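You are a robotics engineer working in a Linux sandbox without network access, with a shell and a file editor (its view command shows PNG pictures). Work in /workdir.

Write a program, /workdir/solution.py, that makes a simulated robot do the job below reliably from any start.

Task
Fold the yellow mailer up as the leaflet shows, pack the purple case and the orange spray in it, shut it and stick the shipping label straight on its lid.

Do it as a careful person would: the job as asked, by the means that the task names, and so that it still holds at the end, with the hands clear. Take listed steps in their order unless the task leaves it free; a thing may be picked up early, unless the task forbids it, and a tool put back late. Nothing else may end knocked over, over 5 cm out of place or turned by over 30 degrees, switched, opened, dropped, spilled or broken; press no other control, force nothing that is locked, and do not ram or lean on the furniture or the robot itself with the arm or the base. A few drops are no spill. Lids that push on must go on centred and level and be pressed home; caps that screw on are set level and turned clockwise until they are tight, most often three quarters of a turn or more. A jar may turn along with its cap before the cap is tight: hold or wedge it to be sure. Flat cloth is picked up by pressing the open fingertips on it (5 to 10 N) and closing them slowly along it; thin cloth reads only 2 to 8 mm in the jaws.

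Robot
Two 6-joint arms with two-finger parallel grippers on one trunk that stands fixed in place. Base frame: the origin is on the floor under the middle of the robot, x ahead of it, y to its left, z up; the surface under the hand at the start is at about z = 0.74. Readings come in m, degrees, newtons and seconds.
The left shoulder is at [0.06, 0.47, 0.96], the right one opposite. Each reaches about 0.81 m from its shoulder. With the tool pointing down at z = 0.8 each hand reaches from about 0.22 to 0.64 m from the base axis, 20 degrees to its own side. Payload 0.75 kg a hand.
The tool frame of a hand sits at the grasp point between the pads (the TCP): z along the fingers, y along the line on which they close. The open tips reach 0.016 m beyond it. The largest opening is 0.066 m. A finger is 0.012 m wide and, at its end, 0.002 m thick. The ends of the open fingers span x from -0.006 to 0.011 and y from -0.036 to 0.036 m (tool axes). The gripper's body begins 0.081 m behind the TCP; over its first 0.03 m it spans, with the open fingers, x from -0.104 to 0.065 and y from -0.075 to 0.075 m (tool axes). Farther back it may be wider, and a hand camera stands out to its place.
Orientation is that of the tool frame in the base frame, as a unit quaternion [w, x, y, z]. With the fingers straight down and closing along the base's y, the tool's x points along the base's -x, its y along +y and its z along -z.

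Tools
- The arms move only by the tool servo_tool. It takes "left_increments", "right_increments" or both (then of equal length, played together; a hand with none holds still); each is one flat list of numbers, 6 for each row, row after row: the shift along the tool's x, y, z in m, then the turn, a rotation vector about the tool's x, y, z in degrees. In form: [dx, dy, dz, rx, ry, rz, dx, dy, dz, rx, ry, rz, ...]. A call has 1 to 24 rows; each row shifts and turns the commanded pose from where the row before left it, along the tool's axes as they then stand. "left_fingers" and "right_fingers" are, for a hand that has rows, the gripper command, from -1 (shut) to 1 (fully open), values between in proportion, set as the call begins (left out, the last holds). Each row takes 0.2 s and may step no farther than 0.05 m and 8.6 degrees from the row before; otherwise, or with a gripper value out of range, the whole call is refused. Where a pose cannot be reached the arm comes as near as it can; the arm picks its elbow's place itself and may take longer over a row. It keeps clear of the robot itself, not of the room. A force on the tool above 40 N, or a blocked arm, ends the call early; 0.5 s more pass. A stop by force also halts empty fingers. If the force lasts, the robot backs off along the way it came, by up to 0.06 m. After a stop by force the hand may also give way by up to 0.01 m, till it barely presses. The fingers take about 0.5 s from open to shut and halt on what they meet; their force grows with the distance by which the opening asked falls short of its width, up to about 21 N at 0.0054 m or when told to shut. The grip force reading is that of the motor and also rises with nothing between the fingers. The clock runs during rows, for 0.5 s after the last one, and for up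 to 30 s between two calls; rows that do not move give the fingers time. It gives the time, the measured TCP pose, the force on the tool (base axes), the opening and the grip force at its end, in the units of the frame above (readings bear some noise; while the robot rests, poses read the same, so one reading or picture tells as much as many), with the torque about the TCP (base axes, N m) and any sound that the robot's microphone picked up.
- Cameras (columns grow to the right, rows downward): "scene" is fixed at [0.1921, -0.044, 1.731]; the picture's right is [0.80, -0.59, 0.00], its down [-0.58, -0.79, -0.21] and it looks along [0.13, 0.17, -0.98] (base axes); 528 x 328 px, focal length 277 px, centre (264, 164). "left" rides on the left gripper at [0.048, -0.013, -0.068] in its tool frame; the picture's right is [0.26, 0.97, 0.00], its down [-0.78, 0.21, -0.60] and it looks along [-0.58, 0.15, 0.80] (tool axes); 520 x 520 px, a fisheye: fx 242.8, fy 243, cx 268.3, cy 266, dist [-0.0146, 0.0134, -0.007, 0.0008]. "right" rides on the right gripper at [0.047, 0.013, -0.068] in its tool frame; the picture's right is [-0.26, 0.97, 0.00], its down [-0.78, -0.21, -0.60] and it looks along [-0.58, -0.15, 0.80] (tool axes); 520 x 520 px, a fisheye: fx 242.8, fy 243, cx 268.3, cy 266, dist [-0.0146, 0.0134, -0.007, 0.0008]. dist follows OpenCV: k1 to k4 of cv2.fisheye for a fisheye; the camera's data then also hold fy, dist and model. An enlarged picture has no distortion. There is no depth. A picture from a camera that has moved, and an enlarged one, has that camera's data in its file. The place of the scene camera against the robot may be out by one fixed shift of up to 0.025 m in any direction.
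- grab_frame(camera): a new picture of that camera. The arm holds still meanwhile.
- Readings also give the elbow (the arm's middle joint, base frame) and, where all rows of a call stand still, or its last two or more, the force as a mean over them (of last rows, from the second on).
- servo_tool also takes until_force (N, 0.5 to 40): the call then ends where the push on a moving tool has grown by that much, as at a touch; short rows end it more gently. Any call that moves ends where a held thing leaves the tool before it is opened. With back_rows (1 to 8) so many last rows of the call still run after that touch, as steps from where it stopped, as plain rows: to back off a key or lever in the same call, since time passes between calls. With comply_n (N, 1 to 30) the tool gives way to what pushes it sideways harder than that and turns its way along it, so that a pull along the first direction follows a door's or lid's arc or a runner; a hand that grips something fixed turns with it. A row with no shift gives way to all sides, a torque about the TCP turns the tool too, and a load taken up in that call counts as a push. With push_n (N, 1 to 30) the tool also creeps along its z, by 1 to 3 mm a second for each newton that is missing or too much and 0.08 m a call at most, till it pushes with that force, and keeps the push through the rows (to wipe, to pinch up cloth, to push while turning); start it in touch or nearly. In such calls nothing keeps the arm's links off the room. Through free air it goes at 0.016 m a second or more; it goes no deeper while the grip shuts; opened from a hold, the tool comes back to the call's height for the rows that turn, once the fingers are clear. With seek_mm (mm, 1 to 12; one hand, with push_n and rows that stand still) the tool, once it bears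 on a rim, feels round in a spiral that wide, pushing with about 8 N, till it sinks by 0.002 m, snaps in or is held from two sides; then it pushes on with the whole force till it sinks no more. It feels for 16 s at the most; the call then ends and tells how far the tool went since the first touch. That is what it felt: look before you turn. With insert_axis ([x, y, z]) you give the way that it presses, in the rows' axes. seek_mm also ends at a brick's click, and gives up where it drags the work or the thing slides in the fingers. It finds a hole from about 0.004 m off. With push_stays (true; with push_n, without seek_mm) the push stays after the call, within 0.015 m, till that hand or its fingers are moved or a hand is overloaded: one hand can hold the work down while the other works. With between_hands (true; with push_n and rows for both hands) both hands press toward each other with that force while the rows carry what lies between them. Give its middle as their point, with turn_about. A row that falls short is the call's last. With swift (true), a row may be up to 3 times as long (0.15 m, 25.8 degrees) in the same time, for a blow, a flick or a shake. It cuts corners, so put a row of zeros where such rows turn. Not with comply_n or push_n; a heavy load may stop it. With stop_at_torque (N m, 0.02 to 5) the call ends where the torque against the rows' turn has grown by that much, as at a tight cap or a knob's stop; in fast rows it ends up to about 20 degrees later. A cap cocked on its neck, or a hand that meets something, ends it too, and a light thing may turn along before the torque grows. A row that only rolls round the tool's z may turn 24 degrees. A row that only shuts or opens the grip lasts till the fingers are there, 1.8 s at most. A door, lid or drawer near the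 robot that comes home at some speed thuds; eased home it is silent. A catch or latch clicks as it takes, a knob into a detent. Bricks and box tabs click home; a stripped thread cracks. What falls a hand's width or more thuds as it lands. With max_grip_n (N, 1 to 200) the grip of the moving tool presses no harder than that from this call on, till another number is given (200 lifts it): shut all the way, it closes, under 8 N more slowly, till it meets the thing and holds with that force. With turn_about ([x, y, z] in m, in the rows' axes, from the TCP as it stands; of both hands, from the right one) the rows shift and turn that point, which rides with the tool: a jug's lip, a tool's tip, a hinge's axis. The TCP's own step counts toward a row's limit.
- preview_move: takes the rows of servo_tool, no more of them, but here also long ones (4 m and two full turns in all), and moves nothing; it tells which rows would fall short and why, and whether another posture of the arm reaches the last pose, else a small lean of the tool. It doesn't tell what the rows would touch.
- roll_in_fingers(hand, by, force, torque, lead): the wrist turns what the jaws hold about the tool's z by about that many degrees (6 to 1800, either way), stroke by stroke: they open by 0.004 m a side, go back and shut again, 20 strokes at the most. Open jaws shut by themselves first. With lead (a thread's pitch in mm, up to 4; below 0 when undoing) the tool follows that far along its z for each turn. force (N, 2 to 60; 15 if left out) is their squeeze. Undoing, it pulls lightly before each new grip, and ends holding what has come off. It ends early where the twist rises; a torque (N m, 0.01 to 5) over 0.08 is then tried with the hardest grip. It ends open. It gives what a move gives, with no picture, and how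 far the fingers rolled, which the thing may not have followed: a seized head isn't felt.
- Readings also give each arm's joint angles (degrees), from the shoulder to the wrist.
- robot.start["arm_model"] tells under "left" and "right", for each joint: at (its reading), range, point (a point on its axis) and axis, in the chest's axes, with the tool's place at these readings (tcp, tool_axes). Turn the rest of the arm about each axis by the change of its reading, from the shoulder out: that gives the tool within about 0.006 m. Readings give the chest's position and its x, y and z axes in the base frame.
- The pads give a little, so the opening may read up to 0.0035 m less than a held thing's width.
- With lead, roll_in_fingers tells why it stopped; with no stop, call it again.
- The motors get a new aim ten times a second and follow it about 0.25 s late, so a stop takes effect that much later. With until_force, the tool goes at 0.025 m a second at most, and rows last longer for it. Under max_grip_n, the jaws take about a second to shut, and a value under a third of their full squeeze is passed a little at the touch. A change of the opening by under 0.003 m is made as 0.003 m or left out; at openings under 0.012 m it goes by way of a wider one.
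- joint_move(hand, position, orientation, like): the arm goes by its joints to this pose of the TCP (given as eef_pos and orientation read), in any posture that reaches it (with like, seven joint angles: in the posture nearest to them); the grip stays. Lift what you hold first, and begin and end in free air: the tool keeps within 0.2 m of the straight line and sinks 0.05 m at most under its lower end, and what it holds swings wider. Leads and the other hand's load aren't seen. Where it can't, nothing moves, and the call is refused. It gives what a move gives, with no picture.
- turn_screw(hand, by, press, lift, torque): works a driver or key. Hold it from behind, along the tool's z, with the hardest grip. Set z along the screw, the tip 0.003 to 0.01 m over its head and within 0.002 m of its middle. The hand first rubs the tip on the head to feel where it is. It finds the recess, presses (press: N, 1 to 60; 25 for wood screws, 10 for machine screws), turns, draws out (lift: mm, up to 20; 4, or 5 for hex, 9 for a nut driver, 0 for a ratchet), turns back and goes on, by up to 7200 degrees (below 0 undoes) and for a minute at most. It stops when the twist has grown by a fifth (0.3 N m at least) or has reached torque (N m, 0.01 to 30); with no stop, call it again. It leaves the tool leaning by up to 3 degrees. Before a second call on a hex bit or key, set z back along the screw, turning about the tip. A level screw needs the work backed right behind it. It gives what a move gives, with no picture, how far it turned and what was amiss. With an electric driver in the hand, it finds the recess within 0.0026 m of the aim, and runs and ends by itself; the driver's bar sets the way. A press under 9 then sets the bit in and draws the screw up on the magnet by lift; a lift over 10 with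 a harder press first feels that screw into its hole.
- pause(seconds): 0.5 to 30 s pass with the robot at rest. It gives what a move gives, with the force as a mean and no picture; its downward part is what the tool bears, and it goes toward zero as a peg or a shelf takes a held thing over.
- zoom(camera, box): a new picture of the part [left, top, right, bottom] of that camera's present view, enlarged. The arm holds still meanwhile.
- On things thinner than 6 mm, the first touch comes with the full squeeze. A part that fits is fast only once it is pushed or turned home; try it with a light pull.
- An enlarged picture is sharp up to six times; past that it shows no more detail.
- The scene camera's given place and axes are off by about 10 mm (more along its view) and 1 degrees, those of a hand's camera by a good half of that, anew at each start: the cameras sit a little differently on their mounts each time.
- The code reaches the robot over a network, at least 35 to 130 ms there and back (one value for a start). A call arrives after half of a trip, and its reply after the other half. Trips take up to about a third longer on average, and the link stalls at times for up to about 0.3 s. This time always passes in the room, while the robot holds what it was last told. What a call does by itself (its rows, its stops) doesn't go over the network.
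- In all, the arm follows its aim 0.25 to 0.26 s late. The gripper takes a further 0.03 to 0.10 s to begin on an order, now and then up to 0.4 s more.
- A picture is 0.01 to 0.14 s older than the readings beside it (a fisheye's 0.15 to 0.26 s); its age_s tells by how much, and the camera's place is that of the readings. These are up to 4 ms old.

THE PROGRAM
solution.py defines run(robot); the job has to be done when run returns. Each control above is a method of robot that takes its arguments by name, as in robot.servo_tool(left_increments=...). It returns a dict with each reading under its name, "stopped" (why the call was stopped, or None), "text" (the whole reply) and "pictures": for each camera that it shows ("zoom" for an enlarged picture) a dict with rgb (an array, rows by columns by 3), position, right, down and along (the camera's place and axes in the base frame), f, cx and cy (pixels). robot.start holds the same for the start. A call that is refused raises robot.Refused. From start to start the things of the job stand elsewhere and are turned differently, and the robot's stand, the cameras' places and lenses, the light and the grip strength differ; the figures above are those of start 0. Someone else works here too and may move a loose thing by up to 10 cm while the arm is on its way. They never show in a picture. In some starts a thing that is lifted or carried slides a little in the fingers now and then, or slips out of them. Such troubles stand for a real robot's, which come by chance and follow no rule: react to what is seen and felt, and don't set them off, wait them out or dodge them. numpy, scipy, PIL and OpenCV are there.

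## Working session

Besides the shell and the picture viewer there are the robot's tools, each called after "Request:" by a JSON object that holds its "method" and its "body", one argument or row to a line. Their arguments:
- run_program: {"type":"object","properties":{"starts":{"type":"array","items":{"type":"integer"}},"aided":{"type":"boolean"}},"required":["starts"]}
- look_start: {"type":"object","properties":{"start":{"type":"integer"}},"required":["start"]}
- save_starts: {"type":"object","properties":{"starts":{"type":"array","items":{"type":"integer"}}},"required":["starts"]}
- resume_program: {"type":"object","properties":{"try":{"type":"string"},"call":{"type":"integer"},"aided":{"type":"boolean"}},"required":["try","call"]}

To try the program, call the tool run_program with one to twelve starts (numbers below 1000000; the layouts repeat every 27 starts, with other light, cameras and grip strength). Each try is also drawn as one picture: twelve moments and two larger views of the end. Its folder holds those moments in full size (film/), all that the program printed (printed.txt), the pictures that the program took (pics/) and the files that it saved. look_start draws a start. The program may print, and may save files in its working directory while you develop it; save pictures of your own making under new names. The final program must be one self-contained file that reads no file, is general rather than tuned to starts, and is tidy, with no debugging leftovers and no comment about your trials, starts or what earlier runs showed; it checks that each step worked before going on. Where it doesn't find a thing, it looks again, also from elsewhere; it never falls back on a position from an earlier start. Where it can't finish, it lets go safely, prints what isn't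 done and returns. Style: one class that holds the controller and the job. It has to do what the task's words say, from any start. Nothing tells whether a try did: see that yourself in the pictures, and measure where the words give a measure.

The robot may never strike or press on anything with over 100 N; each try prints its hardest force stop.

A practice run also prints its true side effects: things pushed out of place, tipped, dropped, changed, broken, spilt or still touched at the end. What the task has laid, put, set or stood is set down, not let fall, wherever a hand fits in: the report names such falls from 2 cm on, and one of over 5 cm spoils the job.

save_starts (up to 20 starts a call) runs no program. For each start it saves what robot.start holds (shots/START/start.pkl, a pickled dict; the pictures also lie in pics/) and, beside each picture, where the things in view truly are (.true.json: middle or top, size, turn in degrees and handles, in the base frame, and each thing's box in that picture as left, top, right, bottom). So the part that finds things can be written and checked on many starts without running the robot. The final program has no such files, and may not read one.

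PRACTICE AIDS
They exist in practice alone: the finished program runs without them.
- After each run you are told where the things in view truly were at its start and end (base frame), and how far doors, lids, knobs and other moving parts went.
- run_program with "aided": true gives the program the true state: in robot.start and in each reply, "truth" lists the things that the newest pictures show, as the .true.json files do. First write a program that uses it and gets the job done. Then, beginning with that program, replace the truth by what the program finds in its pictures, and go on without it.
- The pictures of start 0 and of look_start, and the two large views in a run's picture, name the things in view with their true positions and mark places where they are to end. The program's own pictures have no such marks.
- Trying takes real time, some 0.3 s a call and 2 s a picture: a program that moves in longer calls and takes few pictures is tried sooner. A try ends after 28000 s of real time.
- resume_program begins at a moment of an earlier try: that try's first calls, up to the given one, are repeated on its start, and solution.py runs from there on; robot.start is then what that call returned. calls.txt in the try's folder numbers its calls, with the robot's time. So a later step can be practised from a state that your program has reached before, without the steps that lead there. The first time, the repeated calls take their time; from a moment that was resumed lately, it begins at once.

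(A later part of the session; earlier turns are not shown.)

```bash
cd /workdir && ls && ls runs | tail -15
```

```text
__pycache__
b.sh
cal0.pkl
cen.py
cl.py
dd.sh
dev.py
dry.py
dry2.py
dry3.py
dv.sh
e.py
e1.py
e2.py
e3.py
e4.py
e5.py
e_proto.py
ed.py
fit_trail.py
geo.py
hyp.py
kin.py
lab.py
lib0.py
lib1.py
lib2.py
lib3.py
lv.py
mk.sh
mont.png
mont.py
mv.py
pics
pr.sh
pv.py
r.sh
runs
shots
slip.py
sm.sh
solution.py
src
src_084
src_095
src_100
src_108
start0
tail1.py
tmp
tools.py
upd.py
vis.py
108_start5415
108_start5416
108_start5417
108_start5418
108_start5419
108_start5420
109_start5421
109_start5422
109_start5423
109_start5424
109_start5425
109_start5426
109_start5427
109_start5428
109_start5429
```

```bash
cd /workdir && wc -l src/*.py && cat src/5_pack.py
```

```text
  200 src/1_head.py
  268 src/2_arm.py
  260 src/3_see.py
  585 src/4_fold.py
  526 src/5_pack.py
 1839 total
    # ------------------------------------------------------------------ packing

    @staticmethod
    def blob(mask):
        """The largest solid patch of a mask."""
        mask = cv2.morphologyEx(mask.astype(np.uint8), cv2.MORPH_OPEN, np.ones((5, 5), np.uint8))
        count, labels, stats, _ = cv2.connectedComponentsWithStats(mask)
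        return labels == 1 + (stats[1:, cv2.CC_STAT_AREA].argmax() if count > 1 else 0)

    @staticmethod
    def rectangle(mask, grid):
        """Middle, direction of the long side, length and width of a patch, by lines through its sides."""
        contour = max(cv2.findContours(mask.astype(np.uint8), cv2.RETR_EXTERNAL, cv2.CHAIN_APPROX_NONE)[0], key=len)
        rim = grid[contour[:, 0, 1], contour[:, 0, 0], :2]
        middle, size, angle = cv2.minAreaRect(rim.astype(np.float32))
        direction, half = wrap(angle + 90 * (size[0] < size[1]), 180), np.sort(size)[::-1] / 2
        for _ in range(3):
            local, rise, spread = (rim - middle) @ rz(direction)[:2, :2], 0, 1
            for axis, sign in product((0, 1), (1, -1)):
                across, lengthwise = local[:, axis], local[:, 1 - axis]
                near = (sign * across > half[axis] - 5) & (abs(lengthwise) < half[1 - axis] - 7)
                if near.sum() > 10:
                    near &= abs(across - np.median(across[near])) < 2
                    centred = lengthwise[near] - lengthwise[near].mean()
                    rise, spread = rise + (2 * axis - 1) * centred @ across[near], spread + centred @ centred
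            direction += bearing(rise, spread)
        return np.array(middle), direction, *(2 * half)

    def find_case(self, view, near, reach, base):
        """The case's middle and the direction of its long side, if it lies within reach of a point."""
        grid, pixels = self.plan_view(view, near, base + 13, reach)
        hue, saturation, value = (self.sample(channel, pixels) for channel in view["hsv"])
        patch = self.blob((hue > 245) & (hue < 315) & (saturation > .15) & (value > 60))
        if patch.sum() > 4000:
            middle, direction, length, width = self.rectangle(patch, grid)
            if 100 < length < 135 and 48 < width < 80:
                return middle, direction

    def find_spray(self, view, near, reach, base):
        """The spray's middle and the direction of its cap: the grey body lies next to the orange."""
        grid, pixels = self.plan_view(view, near, base + 17, reach)
        hue, saturation, value = (self.sample(channel, pixels) for channel in view["hsv"])
        cap = grid[self.blob((hue > 8) & (hue < 33) & (saturation > .3) & (value > 110))][:, :2]
        if not 300 < len(cap) < 1800:
            return None
        directions, pose = np.arange(0, 360, 3), self.camera_pose(view)

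        def colours(across):
            strip = np.array([(-behind, across, 0) for behind in range(28, 76, 4)])
            spots = np.array([strip @ rz(d).T for d in directions]) + [*cap.mean(0), base + 17]
            return np.stack([self.sample(view["rgb"][..., k].astype(float), self.project(view, pose, spots), 1)
                             for k in range(3)], -1)

        score = 0
        for across in (-1, 1):
            body, beside = colours(10 * across), colours(27 * across)
            grey = (np.ptp(body, axis=-1) < .25 * body.max(-1)) & (body.max(-1) > 80)
            score += np.sqrt((grey * np.minimum(np.linalg.norm(body - beside, axis=-1), 60)).mean(1))
        score = sum(np.roll(score, k) for k in range(-3, 4))
        direction = directions[score.argmax()]
        return cap.mean(0) - 32 * np.array([cos(direction), sin(direction)]), direction

    def find_item(self, finder):
        """Look for an item from above the left of the mat, then from elsewhere."""
        for camera, spot, heading in LOOKOUTS:
            near = self.at(spot, LEVEL)[0]
            if camera == LEFT:
                self.travel(LEFT, self.at(spot, aim(heading, 85)), opening=66)
            view = self.photograph(camera, near + [[x, y, 0] for x in (-250, 250) for y in (-280, 280)])
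            found = finder(view, near, 280, MAT)
            if found:
                return found
        raise RuntimeError("an item is nowhere to be seen")

    def above(self, middle, direction, height):
        """Left fingers straight down at a point, closing across a direction."""
        reach = bearing(middle[1] - 470, middle[0] - 60)
        axes = upright(reach + wrap(direction - reach, 180))
        return np.array([*middle, MAT + height]) - 3.5 * axes[:, 0], axes

    def inside(self, middle):
        return (abs(self.in_mailer([*middle, MAT])[:2]) < (45, 65)).all()

    def pick(self, finder, width, depth, base=0):
        """Take an item, looking again from close above it; gives whether it is in the fingers."""
        def above(height):
            return self.above(middle, direction, height + floor)

        middle, direction = self.find_item(finder)
        floor = base * self.inside(middle)
        self.travel(LEFT, above(150), opening=66)
        for _ in range(6):
            self.move(LEFT, above(75), free=True)
            found = finder(self.photograph(LEFT), middle, 170, MAT + floor)
            if not found:
                return False
            settled = np.linalg.norm(found[0] - middle) < 6 and abs(wrap(found[1] - direction, 180)) < 10
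            middle, direction = found
            if settled:
                break
            self.travel(LEFT, above(110))
        self.move(LEFT, above(depth + 32), free=True)
        self.move(LEFT, above(depth), step=5, free=True)
        if self.lag(LEFT) < 9:
            self.grip(LEFT, 0)
            self.grip(LEFT, 0)
        if self.holds_item(width):
            self.rest[LEFT] = above(depth)
        else:
            self.grip(LEFT, 66)
        self.move(LEFT, above(105), step=20, free=True)
        return self.holds_item(width)

    def holds_item(self, width):
        """Whether the left jaws still stand at an item's width; a lost item needs no setting down."""
        if abs(self.opening(LEFT) - width) > 5:
            self.rest.pop(LEFT, None)
        return abs(self.opening(LEFT) - width) <= 5

    def set_down(self, width, pose):
        """Lower the item in the left hand the last bit, let go of it and rise; gives whether it was still held."""
        tip, axes = pose
        self.move(LEFT, (tip + [0, 0, 13], axes), step=20, free=True)
        held = self.holds_item(width)
        if held:
            self.rest[LEFT] = pose
            self.move(LEFT, pose, step=4)
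            del self.rest[LEFT]
        self.grip(LEFT, min(66, width + 14))
        self.move(LEFT, (np.r_[tip[:2], MAT + 130], axes), step=15, free=True)
        self.grip(LEFT, 66)
        return held

    def clear_room(self):
        """Move an item aside that lies where the left flap has to go."""
        items = (self.find_case, 55, 6), (self.find_spray, 34, 11)
        places = [self.find_item(finder) for finder, *_ in items]
        for number, (finder, width, depth) in enumerate(items):
            middle, direction = places[number]
            corner = middle - abs(rz(direction)[:2, :2]) @ [56, width / 2] - [0, self.place[1]]
            if corner[0] > 460 or corner[1] > 215:
                continue
            if not any(self.pick(finder, width, depth) for _ in range(2)):
                raise RuntimeError("an item in the flap's way was not picked up")
            spot = max((self.blank + [x, 335] for x in (60, 140, 220)),
                       key=lambda spot: np.linalg.norm(spot - places[1 - number][0]))
            self.travel(LEFT, self.above(spot, 0, 110))
            if not self.set_down(width, self.above(spot, 0, depth - 1)):
                raise RuntimeError("an item has slipped out of the fingers")
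            places[number] = spot, 0
        self.park(LEFT)
        self.look()

    def pack(self, finder, width, depth, base):
        """Set an item down in the middle of the mailer, on what lies `base` high there."""
        def over(height, shift):
            return self.at((shift[0] - 2, shift[1], height), upright(-90))

        self.look()
        for _ in range(5):
            if not self.pick(finder, width, depth, base):
                continue
            self.travel(LEFT, over(110, (0, 190)))
            if not self.holds_item(width):
                continue
            tip, axes = self.pose(LEFT)
            spot = tip + 3.5 * axes[:, 0]
            found = finder(self.photograph(LEFT), spot, 110, spot[2] - depth)
            slid = spot[1] - found[0][1] if found else 0
            shift = 0, np.clip(slid, -40, 40) * (abs(slid) > 10)
            self.move(LEFT, over(110, shift))
            if self.holds_item(width) and self.set_down(width, over(base + depth - 1, shift)):
                found = finder(self.photograph(LEFT), self.place, 110, MAT + base)
                if found and self.inside(found[0]):
                    return
        raise RuntimeError("an item did not get into the mailer")

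    def pack_case(self):
        self.pack(self.find_case, 55, 6, 3)

    def pack_spray(self):
        self.pack(self.find_spray, 34, 11, 25)

    # ------------------------------------------------------------------ the lid

    def hold(self, side, dip):
        """Press two fingertips on the top of a side wall."""
        def spot(y, z):
            return self.at((-22, side * y, z), aim(-side * 90, dip), edge=7)

        self.travel(side, spot(150, 140), opening=56)
        self.move(side, spot(85, 80), free=True)
        self.move(side, spot(85, 66), spot(91, 47), step=4)

    def unhold(self, side):
        axes = rz(-self.place[2]) @ self.aimed(side)[1]
        self.move(side, *[self.at((-22, side * y, z), axes, edge=7) for y, z in ((86, 70), (95, 90), (190, 150))])

    @staticmethod
    def on_lid(angle, up, inward, y):
        """A point so far along the lid and inward of it, the lid being raised by an angle in all."""
        return np.array([59 + up * cos(angle) - inward * sin(angle), y, 64.5 + up * sin(angle) + inward * cos(angle)])

    def lid_angle(self):
        return self.fold("back") + self.fold("lid")

    def fold_tuck(self):
        """Bend the tuck flap half way: its spring will keep the lid shut.

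        A lid that hangs forward is first bent back, or it would give way when the flap is tucked in.
        """
        def pinch(lid, bend, y=53):
            point = self.on_lid(lid, 115 + 42 * cos(bend), 42 * sin(bend), y)
            return self.at(point, ry(-lid - bend) @ aim(-90, 0, 90))

        self.park(LEFT)
        self.look({name: self.fold(name) for name in ("lid", "tuck")})
        lid, first = self.lid_angle(), self.fold("tuck")
        self.hold(RIGHT, 55)
        self.travel(LEFT, pinch(lid, first, 170), opening=44)
        self.move(LEFT, pinch(lid, first), free=True)
        self.grip(LEFT, 0)
        if not self.holds_card(LEFT):
            raise RuntimeError("the tuck flap is not in the fingers")
        if lid > 90:
            self.move(LEFT, *[pinch(angle, first) for angle in np.linspace(lid, 30, 14)])
            self.wait(4)
            lid = 65
        self.move(LEFT, *[pinch(lid, bend) for bend in np.linspace(first + 10, 112, 11)])
        self.move(LEFT, *[pinch(lid, bend) for bend in np.linspace(102, 58, 5)])
        self.grip(LEFT, 40)
        self.move(LEFT, pinch(lid, 58, 170))
        self.park(LEFT)
        self.unhold(RIGHT)
        self.look({"lid": lid - 90, "tuck": 55})
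        if self.fold("tuck") < 40:
            raise RuntimeError("the tuck flap did not take its crease")

    def twist_wing(self, side):
        """Give a wing a first crease by twisting it in the slot of the jaws."""
        def slot(angle, out=6):
            dip = np.interp(angle, [0, 30, 60, 85, 105], [30, 40, 42, 30, 14])
            up = 62 + (out - 6) * sin(dip) / cos(dip)
            point = self.on_lid(lid, up, out * sin(angle), side * (77 + out * cos(angle)))
            return self.at(point, ry(90 - lid) @ rz(side * angle) @ aim(-side * 90, dip))

        lid, first = self.lid_angle(), self.fold((side, "wing"))
        self.travel(side, slot(first, 80), opening=40)
        self.move(side, slot(first), free=True)
        self.grip(side, 6)
        self.move(side, *map(slot, np.linspace(first + 10, 105, 11)))
        self.wait(6)
        self.move(side, *map(slot, np.linspace(96, 60, 5)))
        self.grip(side, 24)
        self.move(side, slot(60, 70))

    def fold_wing(self, side):
        """Squeeze a wing against the lid between the jaws, so that it rests just past square."""
        def fork(inward, y):
            axes = ry(90 - lid) @ aim(-side * 90, np.interp(y, [60, 110], [20, 30]))
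            return self.at(self.on_lid(lid, 68, inward, side * y), axes)

        wing, lid = (side, "wing"), self.lid_angle()
        self.hold(-side, 55 if side == LEFT else 45)
        if self.fold(wing) < 45:
            self.twist_wing(side)
        self.travel(side, fork(50, 150), opening=44)
        self.look({"lid": lid - 90, wing: max(56, self.fold(wing))})
        if self.fold(wing) < 45:
            raise RuntimeError("the wing did not take its crease")
        lid = self.lid_angle()
        self.move(side, fork(10, 145), fork(10, 108), free=True)
        self.move(side, fork(12, 92), fork(14, 78), fork(14, 64), step=5)
        self.grip(side, 36)
        self.move(side, fork(14, 23), step=6)
        self.grip(side, 22)
        self.wait(8)
        squeezed = self.opening(side) < 28
        self.grip(side, 66)
        self.move(side, fork(30, 23), step=5)
        self.move(side, fork(30, 110), fork(30, 170))
        self.park(side)
        self.unhold(-side)
        self.look({"lid": lid - 90, wing: 95 if squeezed else 70, "tuck": self.fold("tuck")})
        if self.fold(wing) < FOLDED_IN:
            raise RuntimeError("the wing does not stay folded in")

    def fold_left_wing(self):
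        if self.fold((LEFT, "wing")) < FOLDED_IN:
            self.fold_wing(LEFT)

    def fold_right_wing(self):
        if self.fold((RIGHT, "wing")) < FOLDED_IN:
            self.fold_wing(RIGHT)

    def fork_lid(self, lid, bend, y=-42):
        """Right fingertips on the lid and on the tuck flap: the pose, and where on the lid the upper one is."""
        dip = np.interp(lid, [70, 140], [3, 40])
        fingers = ry(np.interp(lid, [70, 140], [70, -3])) @ [0, cos(dip), -sin(dip)]
        down, up, gaps = np.interp(bend, [55, 100], [25, 29]), 90, np.full(2, 1.5)
        normals = np.array([[sin(a), 0, -cos(a)] for a in (lid, lid + bend)])
        for _ in range(20):
            upper = self.on_lid(lid, up, -gaps[0], 0)
            lower = self.on_lid(lid, 115 + down * cos(bend) + gaps[1] * sin(bend),
                                down * sin(bend) - gaps[1] * cos(bend), 0)
            span = upper - lower
            span[1] = -(span @ fingers) / fingers[1]
            up -= FORK - np.linalg.norm(span)
            axes = along(fingers, -span)
            gaps = 1.5 + 5 * abs(normals @ axes[:, 0])
        return self.at((upper + lower) / 2 + [0, y, 0], axes), up, y + span[1] / 2

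    def enter_tuck(self):
        """Lower the lid with one fingertip while the other bends the tuck flap in behind the front wall."""
        def fork(lid, y=-42):
            return self.fork_lid(lid, np.interp(lid, [first, 130, 154, 162], [tuck, 118, 118, 112]), y)[0]

        first, tuck = self.lid_angle(), self.fold("tuck")
        self.hold(LEFT, 35)
        self.travel(RIGHT, fork(first - 14, -130), opening=FORK)
        self.move(RIGHT, fork(first - 14), step=12, free=True)
        stages = np.array_split(np.linspace(first - 8, 135, 14), 2) + [(139, 143, 147, 151), (154, 158, 162)]
        for lids in stages:
            self.move(RIGHT, *map(fork, lids), step=12, free=lids[-1] < 160)
            if self.lag(RIGHT) > 18:
                self.move(RIGHT, *map(fork, np.linspace(lids[-1] - 15, first - 14, 12)))
                self.back_off(RIGHT, 90)
                raise RuntimeError("something is in the lid's way")
        self.unhold(LEFT)

    def shut_lid(self):
        """Put wings and tuck flap inside the tray, and press the lid home."""
        def top(lid, width=64, rise=0):
            return self.at(self.on_lid(lid, up, -1.5, y) + [0, 0, rise], aim(90, 45), -width / 2, 8.5)

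        _, up, y = self.fork_lid(162, 112)
        if self.lid_angle() < 160:
            if self.lid_angle() > 90:
                self.fold_tuck()
            self.fold_left_wing()
            self.fold_right_wing()
            self.enter_tuck()
            self.move(RIGHT, top(164, FORK), step=6)
            self.move(RIGHT, top(165), opening=64, step=6)
        else:
            self.travel(RIGHT, top(160, rise=50), opening=64)
        self.move(RIGHT, top(170), top(175), top(180), top(180, rise=-6), step=5)
        self.wait(3)
        self.move(RIGHT, top(180, rise=100), step=12)
        self.park(RIGHT)
        self.look({"lid": 90, "tuck": 90})
        if self.lid_angle() < 170:
            raise RuntimeError("the lid is not shut")

    # ------------------------------------------------------------------ the label

    def find_label(self, view, near, reach, height, slope=(0, 0)):
        """Middle and direction of a white patch of the label's size."""
        grid, pixels = self.plan_view(view, near, height, reach, slope)
        _, saturation, value = (self.sample(channel, pixels, 1) for channel in view["hsv"])
        white = ((saturation < .22) & (value > 125)).astype(np.uint8)
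        for operation, size in ((cv2.MORPH_CLOSE, 7), (cv2.MORPH_OPEN, 15)):
            white = cv2.morphologyEx(white, operation, np.ones((size, size), np.uint8))
        count, labels = cv2.connectedComponents(white)
        for number in range(1, count):
            if (labels == number).sum() > 2600:
                middle, direction, length, width = self.rectangle(labels == number, grid)
                if 72 < length < 88 and 43 < width < 57:
                    return middle, direction

    @staticmethod
    def label_jaws(dip):
        return along(aim(72, dip)[:, 2], [0, 0, 1])

    def locate_label(self):
        """Look for the label to the right of where the blank lay, then again from right above it."""
        def seen_from(spot):
            self.travel(RIGHT, (np.array([spot[0] - 40, spot[1] - 15, MAT + 200]), aim(20, 80)), opening=66)
            return self.find_label(self.photograph(RIGHT), spot, 170, FEEDER)

        for shift in ((0, 0), (0, 90), (-80, -40), (80, -40)):
            spot = self.blank + [110, -310] + shift
            found = seen_from(spot)
            if found and np.linalg.norm(found[0] - spot) > 30:
                found = seen_from(found[0])
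            if found:
                return found
        raise RuntimeError("the label was not found")

    def peel_label(self):
        """Pinch the label's free end and lift it off the feeder."""
        def corner(x, z, dip=12, short=0):
            axes = rz(direction) @ self.label_jaws(dip)
            return [*middle, FEEDER] + rz(direction) @ (PINCH + [x, 0, z]) - axes @ [3.5, 0, short], axes

        middle, direction = self.locate_label()
        self.travel(RIGHT, corner(0, 70, 25, 30), opening=30)
        self.move(RIGHT, corner(0, 0, 12, 45), free=True)
        self.move(RIGHT, corner(0, 0), step=12, free=True)
        self.grip(RIGHT, 0)
        self.move(RIGHT, corner(3, 12), corner(10, 35), corner(20, 70), step=5)
        self.rest[RIGHT] = self.at((-30, -26, 74), rz(-PEEL_TURN) @ self.label_jaws(20))

    def label_in_hand(self):
        """Hold the label over the lid: where on it the fingertips are, and how they are turned on it.

        A label that cannot be made out counts as held the way it was pinched: glued to a finger, it can
        only be laid, and the look at the lid afterwards tells whether it was there.
        """
        shown = self.label_jaws(12)
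        self.move(RIGHT, self.at((-30, -40, 150), shown), self.at((-30, -28, 115), shown), free=True)
        tip, axes = self.pose(RIGHT)
        spot = tip + 3.5 * axes[:, 0]
        for view in ((30, -40, 200), (10, 30, 220)):
            self.travel(LEFT, self.at(view, aim(-45, 80)), opening=66)
            found = self.find_label(self.photograph(LEFT), spot, 100, spot[2], -axes[:2, 1] / axes[2, 1])
            if found:
                middle, direction = found
                twist = wrap(bearing(axes[1, 2], axes[0, 2]) - 72 - direction)
                return (spot - [*middle, spot[2]]) @ rz(direction), twist * (abs(twist) > 4)
        return PINCH, 0

    def lay_label(self):
        """Lay the label on the bare half of the lid, and hold it there while the jaws leave it.

        The hand steepens as it leaves, so that its body passes over the feeder.
        """
        at, tacker = self.at, aim(-90, 60)

        def laid(z, short=0, dip=20):
            axes = rz(twist - PEEL_TURN) @ self.label_jaws(dip)
            return at(grasp + [0, -18, 66 + z] - short * axes[:, 2], axes)

        self.peel_label()
        grasp, twist = self.label_in_hand()
        self.travel(LEFT, at((10, 110, 170), tacker), opening=30)
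        self.move(RIGHT, laid(30), free=True)
        self.move(RIGHT, laid(8), step=4, free=True)
        self.rest.pop(RIGHT)
        self.move(LEFT, at((15, 10, 110), tacker), at((15, -12, 76), tacker, edge=8), free=True)
        self.move(LEFT, at((15, -12, 58), tacker, edge=8), step=4)
        self.grip(RIGHT, 10)
        self.move(RIGHT, laid(9, 12, 32), laid(10, 36, 38), step=4, swivel=3)
        self.move(RIGHT, laid(40, 70, 38), laid(70, 130, 30))
        self.move(LEFT, at((15, -12, 80), tacker, edge=8))

    def label_on_lid(self):
        """Where the label lies in the mailer's frame and how it is turned, seen from above."""
        self.travel(LEFT, self.at((20, -20, 170), aim(-70, 80)), opening=66)
        self.look()
        found = self.find_label(self.views[1], self.place, 90, MAT + 66)
        return found and (self.in_mailer([*found[0], MAT]), wrap(found[1] - self.place[2], 180))

    def stick_label(self):
        """Lay the label on the lid, unless it lies there already, and press it on all over."""
        at, presser = self.at, upright(-90, 0, -10)
        found = self.label_on_lid()
        if not found:
            self.park(LEFT)
            self.lay_label()
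        middle = found[0] if found else (0, -20)
        for x, y in ((22, 17), (22, 0), (22, -17), (-22, -17), (-22, 0), (-22, 17)):
            above, pressed = (at((middle[0] + x, middle[1] + y, z), presser) for z in (76, 58))
            self.move(LEFT, above, opening=22)
            self.move(LEFT, pressed, pressed, above, step=6)
        self.back_off(LEFT, 60)
        found = self.label_on_lid()
        self.park(LEFT)
        if not found or abs(found[1]) > 6:
            raise RuntimeError("the label is not straight on the lid")

    # ------------------------------------------------------------------ the job

    def steps(self):
        return [self.calibrate, self.clear_room, self.crease_walls, self.square_up,
                self.raise_front, self.raise_back, self.lean_lid, self.fold_left_ears, self.crease_left_side,
                self.close_left_side, self.fold_right_ears, self.close_right_side, self.set_tray,
                self.pack_case, self.pack_spray, self.fold_tuck, self.fold_left_wing, self.fold_right_wing,
                self.shut_lid, self.stick_label]

    def let_go(self):
        """Set down what is carried and back out of the work; the hand that holds the mailer goes last."""
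        self.goal = {side: self.joints(side) for side in HANDS}
        for side in (self.busy, -self.busy):
            with suppress(RuntimeError):
                if side in self.rest:
                    tip, axes = self.rest.pop(side)
                    self.move(side, (np.r_[tip[:2], max(tip[2], self.aimed(side)[0][2])], axes))
                    self.move(side, (tip, axes), step=8)
                elif not self.holds_wall(side):
                    self.retrace(side)
            with suppress(RuntimeError):
                self.grip(side, min(66, self.opening(side) + 24))
            for distance, rise in ((60, 50), (20, 80), (0, 50)) if self.aimed(side)[0][2] < MAT + 150 else ():
                with suppress(RuntimeError):
                    self.back_off(side, distance, rise)
                    break
        for side in HANDS:
            with suppress(RuntimeError):
                self.park(side)

    def attempt(self, step):
        """Carry out a step; after a mishap, let go, look afresh and begin the step again."""
        for tries in range(3):
            try:
                if tries and self.blank is not None:
                    self.look({crease: self.fold(crease) for crease in CREASES}, others=(0, 45, 90))
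                step()
                return True
            except (RuntimeError, ValueError) as trouble:
                print(f"Trouble in '{step.__name__.replace('_', ' ')}': {trouble}.")
                self.let_go()
        return False

    def work(self):
        steps = self.steps()
        while steps and self.attempt(steps[0]):
            steps.pop(0)
        if steps:
            print("Not done:", ", ".join(step.__name__.replace("_", " ") for step in steps))
        else:
            print("The mailer is folded, packed, shut and labelled.")


def run(robot):
    MailerJob(robot).work()
```

```bash
cd /workdir && ls runs/109_start5421 runs/109_start5421/film && ls runs/109_start5421/pics | tail -30 && cat runs/109_start5421/printed.txt && cat runs/109_start5427/printed.txt; cat mont.py; cat tools.py
```

```text
runs/109_start5421:
calls.txt
film
film.png
pics
printed.txt
solution.py

runs/109_start5421/film:
00_0s.png
01_36s.png
02_86s.png
03_127s.png
04_178s.png
05_264s.png
06_419s.png
07_580s.png
08_718s.png
09_844s.png
10_1051s.png
11_1225s.png
609_zoom.json
609_zoom.png
610_left.json
610_left.png
611_right.json
611_right.png
619_zoom.json
619_zoom.png
620_left.json
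620_left.png
621_right.json
621_right.png
624_zoom.json
624_zoom.png
625_left.json
625_left.png
626_right.json
626_right.png
642_zoom.json
642_zoom.png
643_left.json
643_left.png
644_right.json
644_right.png
665_zoom.json
665_zoom.png
666_left.json
666_left.png
667_right.json
667_right.png
Trouble in 'shut lid': the lid is not shut.
Trouble in 'shut lid': the lid is not shut.
Trouble in 'shut lid': the lid is not shut.
Not done: shut lid, stick label
The mailer is folded, packed, shut and labelled.
"mont.py RUN...: for each try, the packed tray before the lid is shut and the last view of the label"
import sys,glob,cv2,numpy as np
rows=[]
for d in sorted(sum((glob.glob(f'/workdir/runs/{r}*') for r in sys.argv[1:]),[])):
    Z=sorted(glob.glob(d+'/pics/*_zoom.png')); L=sorted(glob.glob(d+'/pics/*_left.png'))
    def fit(f,crop=None):
        im=cv2.imread(f); im=im[crop] if crop else im; return cv2.resize(im,(200,170),interpolation=cv2.INTER_AREA)
    a=fit(Z[-4]) if len(Z)>3 else fit(Z[0]); cv2.putText(a,d.split('start')[1],(3,16),0,.55,(255,255,255),2)
    rows.append(np.vstack([a,fit(L[-1],(slice(90,400),slice(90,440)))]))
while len(rows)%6: rows.append(0*rows[0])
cv2.imwrite('/workdir/mont.png',np.vstack([np.hstack(rows[i:i+6]) for i in range(0,len(rows),6)]))
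from PIL import Image
import sys,glob
def montage(files,out,cols=3,scale=1.0):
    ims=[Image.open(f).convert('RGB') for f in files]
    w=int(max(i.width for i in ims)*scale); h=int(max(i.height for i in ims)*scale)
    rows=(len(ims)+cols-1)//cols
    W=Image.new('RGB',(w*cols,h*rows))
    for k,i in enumerate(ims):
        W.paste(i.resize((int(i.width*scale),int(i.height*scale)),Image.LANCZOS),((k%cols)*w,(k//cols)*h))
    W.save(out)
if __name__=='__main__':
    montage(sys.argv[4:],sys.argv[1],int(sys.argv[2]),float(sys.argv[3]))
```

```bash
cd /workdir && python3 mont.py 109
```

```text
(no output)
```

View /workdir/mont.png

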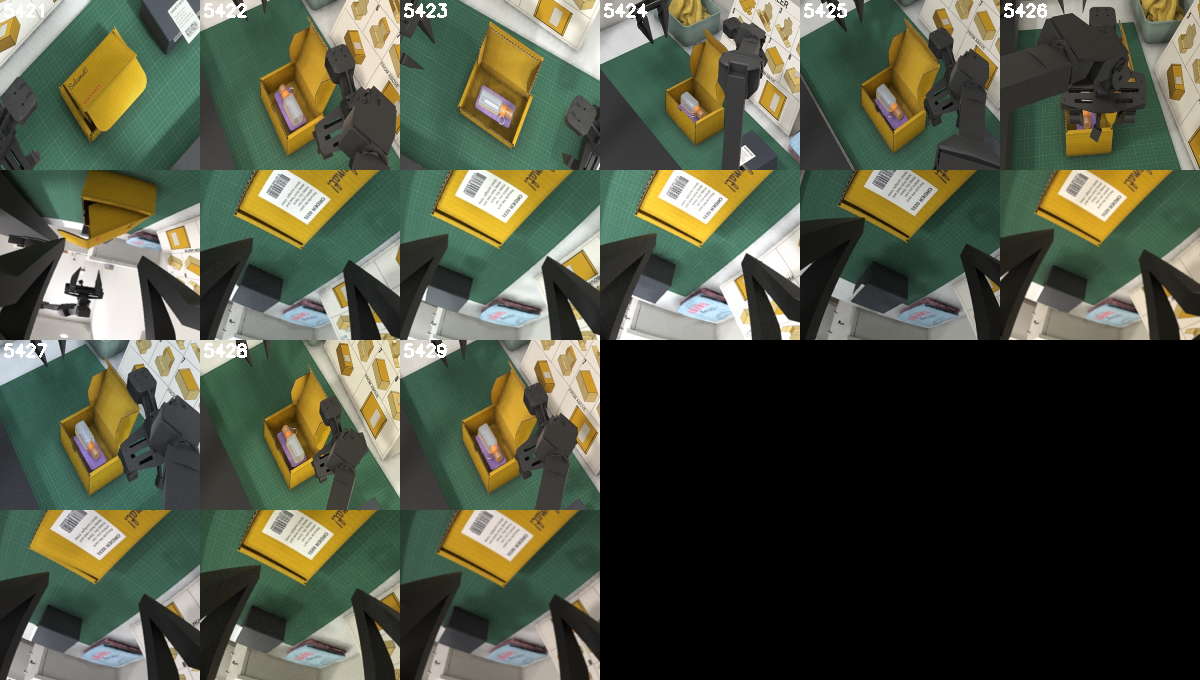

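```bash
cd /workdir && ls runs/109_start5421/pics/*.png | xargs -n1 basename | tr '\n' ' '; echo; ls runs/109_start5427/pics/*.png | xargs -n1 basename | tr '\n' ' '
```

```text
000_left.png 000_right.png 000_scene.png 004_right.png 008_right.png 012_right.png 016_right.png 020_right.png 024_right.png 028_right.png 032_right.png 037_left.png 040_left.png 044_left.png 049_left.png 053_left.png 057_left.png 061_left.png 065_left.png 071_zoom.png 074_left.png 076_left.png 078_zoom.png 079_left.png 080_right.png 089_zoom.png 090_left.png 091_right.png 126_zoom.png 127_left.png 128_right.png 134_zoom.png 135_left.png 136_right.png 148_zoom.png 149_left.png 150_right.png 157_zoom.png 158_left.png 159_right.png 179_zoom.png 180_left.png 181_right.png 187_zoom.png 189_left.png 190_right.png 207_zoom.png 208_left.png 209_right.png 229_zoom.png 230_left.png 231_right.png 234_zoom.png 235_left.png 236_right.png 251_zoom.png 252_left.png 253_right.png 267_zoom.png 268_left.png 269_right.png 273_zoom.png 274_left.png 275_right.png 286_zoom.png 287_left.png 288_right.png 335_zoom.png 336_left.png 337_right.png 352_zoom.png 353_left.png 354_right.png 360_zoom.png 361_left.png 362_right.png 403_zoom.png 404_left.png 405_right.png 406_zoom.png 407_left.png 408_right.png 410_left.png 413_left.png 420_left.png 428_left.png 429_zoom.png 430_left.png 431_right.png 433_left.png 436_left.png 443_left.png 450_left.png 453_zoom.png 454_left.png 455_right.png 469_zoom.png 470_left.png 471_right.png 485_zoom.png 486_left.png 487_right.png 500_zoom.png 501_left.png 502_right.png 515_zoom.png 516_left.png 517_right.png 530_zoom.png 531_left.png 532_right.png 553_zoom.png 554_left.png 555_right.png 563_zoom.png 564_left.png 565_right.png 568_zoom.png 569_left.png 570_right.png 586_zoom.png 587_left.png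 588_right.png 609_zoom.png 610_left.png 611_right.png 619_zoom.png 620_left.png 621_right.png 624_zoom.png 625_left.png 626_right.png 642_zoom.png 643_left.png 644_right.png 665_zoom.png 666_left.png 667_right.png 
000_left.png 000_right.png 000_scene.png 004_right.png 008_right.png 012_right.png 016_right.png 019_right.png 023_right.png 027_right.png 031_right.png 036_left.png 039_left.png 043_left.png 048_left.png 052_left.png 056_left.png 060_left.png 064_left.png 070_zoom.png 073_left.png 075_left.png 077_zoom.png 078_left.png 079_right.png 089_zoom.png 090_left.png 091_right.png 112_zoom.png 113_left.png 114_right.png 120_zoom.png 121_left.png 122_right.png 134_zoom.png 135_left.png 136_right.png 144_zoom.png 145_left.png 146_right.png 165_zoom.png 166_left.png 167_right.png 174_zoom.png 175_left.png 176_right.png 194_zoom.png 195_left.png 196_right.png 216_zoom.png 217_left.png 218_right.png 221_zoom.png 222_left.png 223_right.png 238_zoom.png 239_left.png 240_right.png 254_zoom.png 255_left.png 256_right.png 260_zoom.png 261_left.png 262_right.png 273_zoom.png 274_left.png 275_right.png 322_zoom.png 323_left.png 324_right.png 339_zoom.png 340_left.png 341_right.png 347_zoom.png 348_left.png 349_right.png 389_zoom.png 390_left.png 391_right.png 392_zoom.png 393_left.png 394_right.png 396_left.png 399_left.png 406_left.png 414_left.png 415_zoom.png 416_left.png 417_right.png 419_left.png 422_left.png 432_left.png 435_left.png 443_left.png 450_left.png 452_zoom.png 453_left.png 454_right.png 469_zoom.png 470_left.png 471_right.png 485_zoom.png 486_left.png 487_right.png 499_zoom.png 500_left.png 501_right.png 515_zoom.png 516_left.png 517_right.png 529_zoom.png 530_left.png 531_right.png 552_zoom.png 553_left.png 554_right.png 556_zoom.png 557_left.png 558_right.png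 562_right.png 570_left.png 595_zoom.png 596_left.png 597_right.png 
```

```bash
cd /workdir && P=runs/109_start5421/pics; python3 tools.py tmp/a.png 4 0.72 $P/428_left.png $P/436_left.png $P/443_left.png $P/450_left.png $P/453_zoom.png $P/530_zoom.png $P/531_left.png $P/532_right.png $P/553_zoom.png $P/554_left.png $P/555_right.png $P/563_zoom.png; P=runs/109_start5427/pics; python3 tools.py tmp/b.png 4 0.72 $P/414_left.png $P/419_left.png $P/422_left.png $P/432_left.png $P/435_left.png $P/443_left.png $P/450_left.png $P/452_zoom.png $P/529_zoom.png $P/552_zoom.png $P/553_left.png $P/554_right.png
```

```text
(no output)
```

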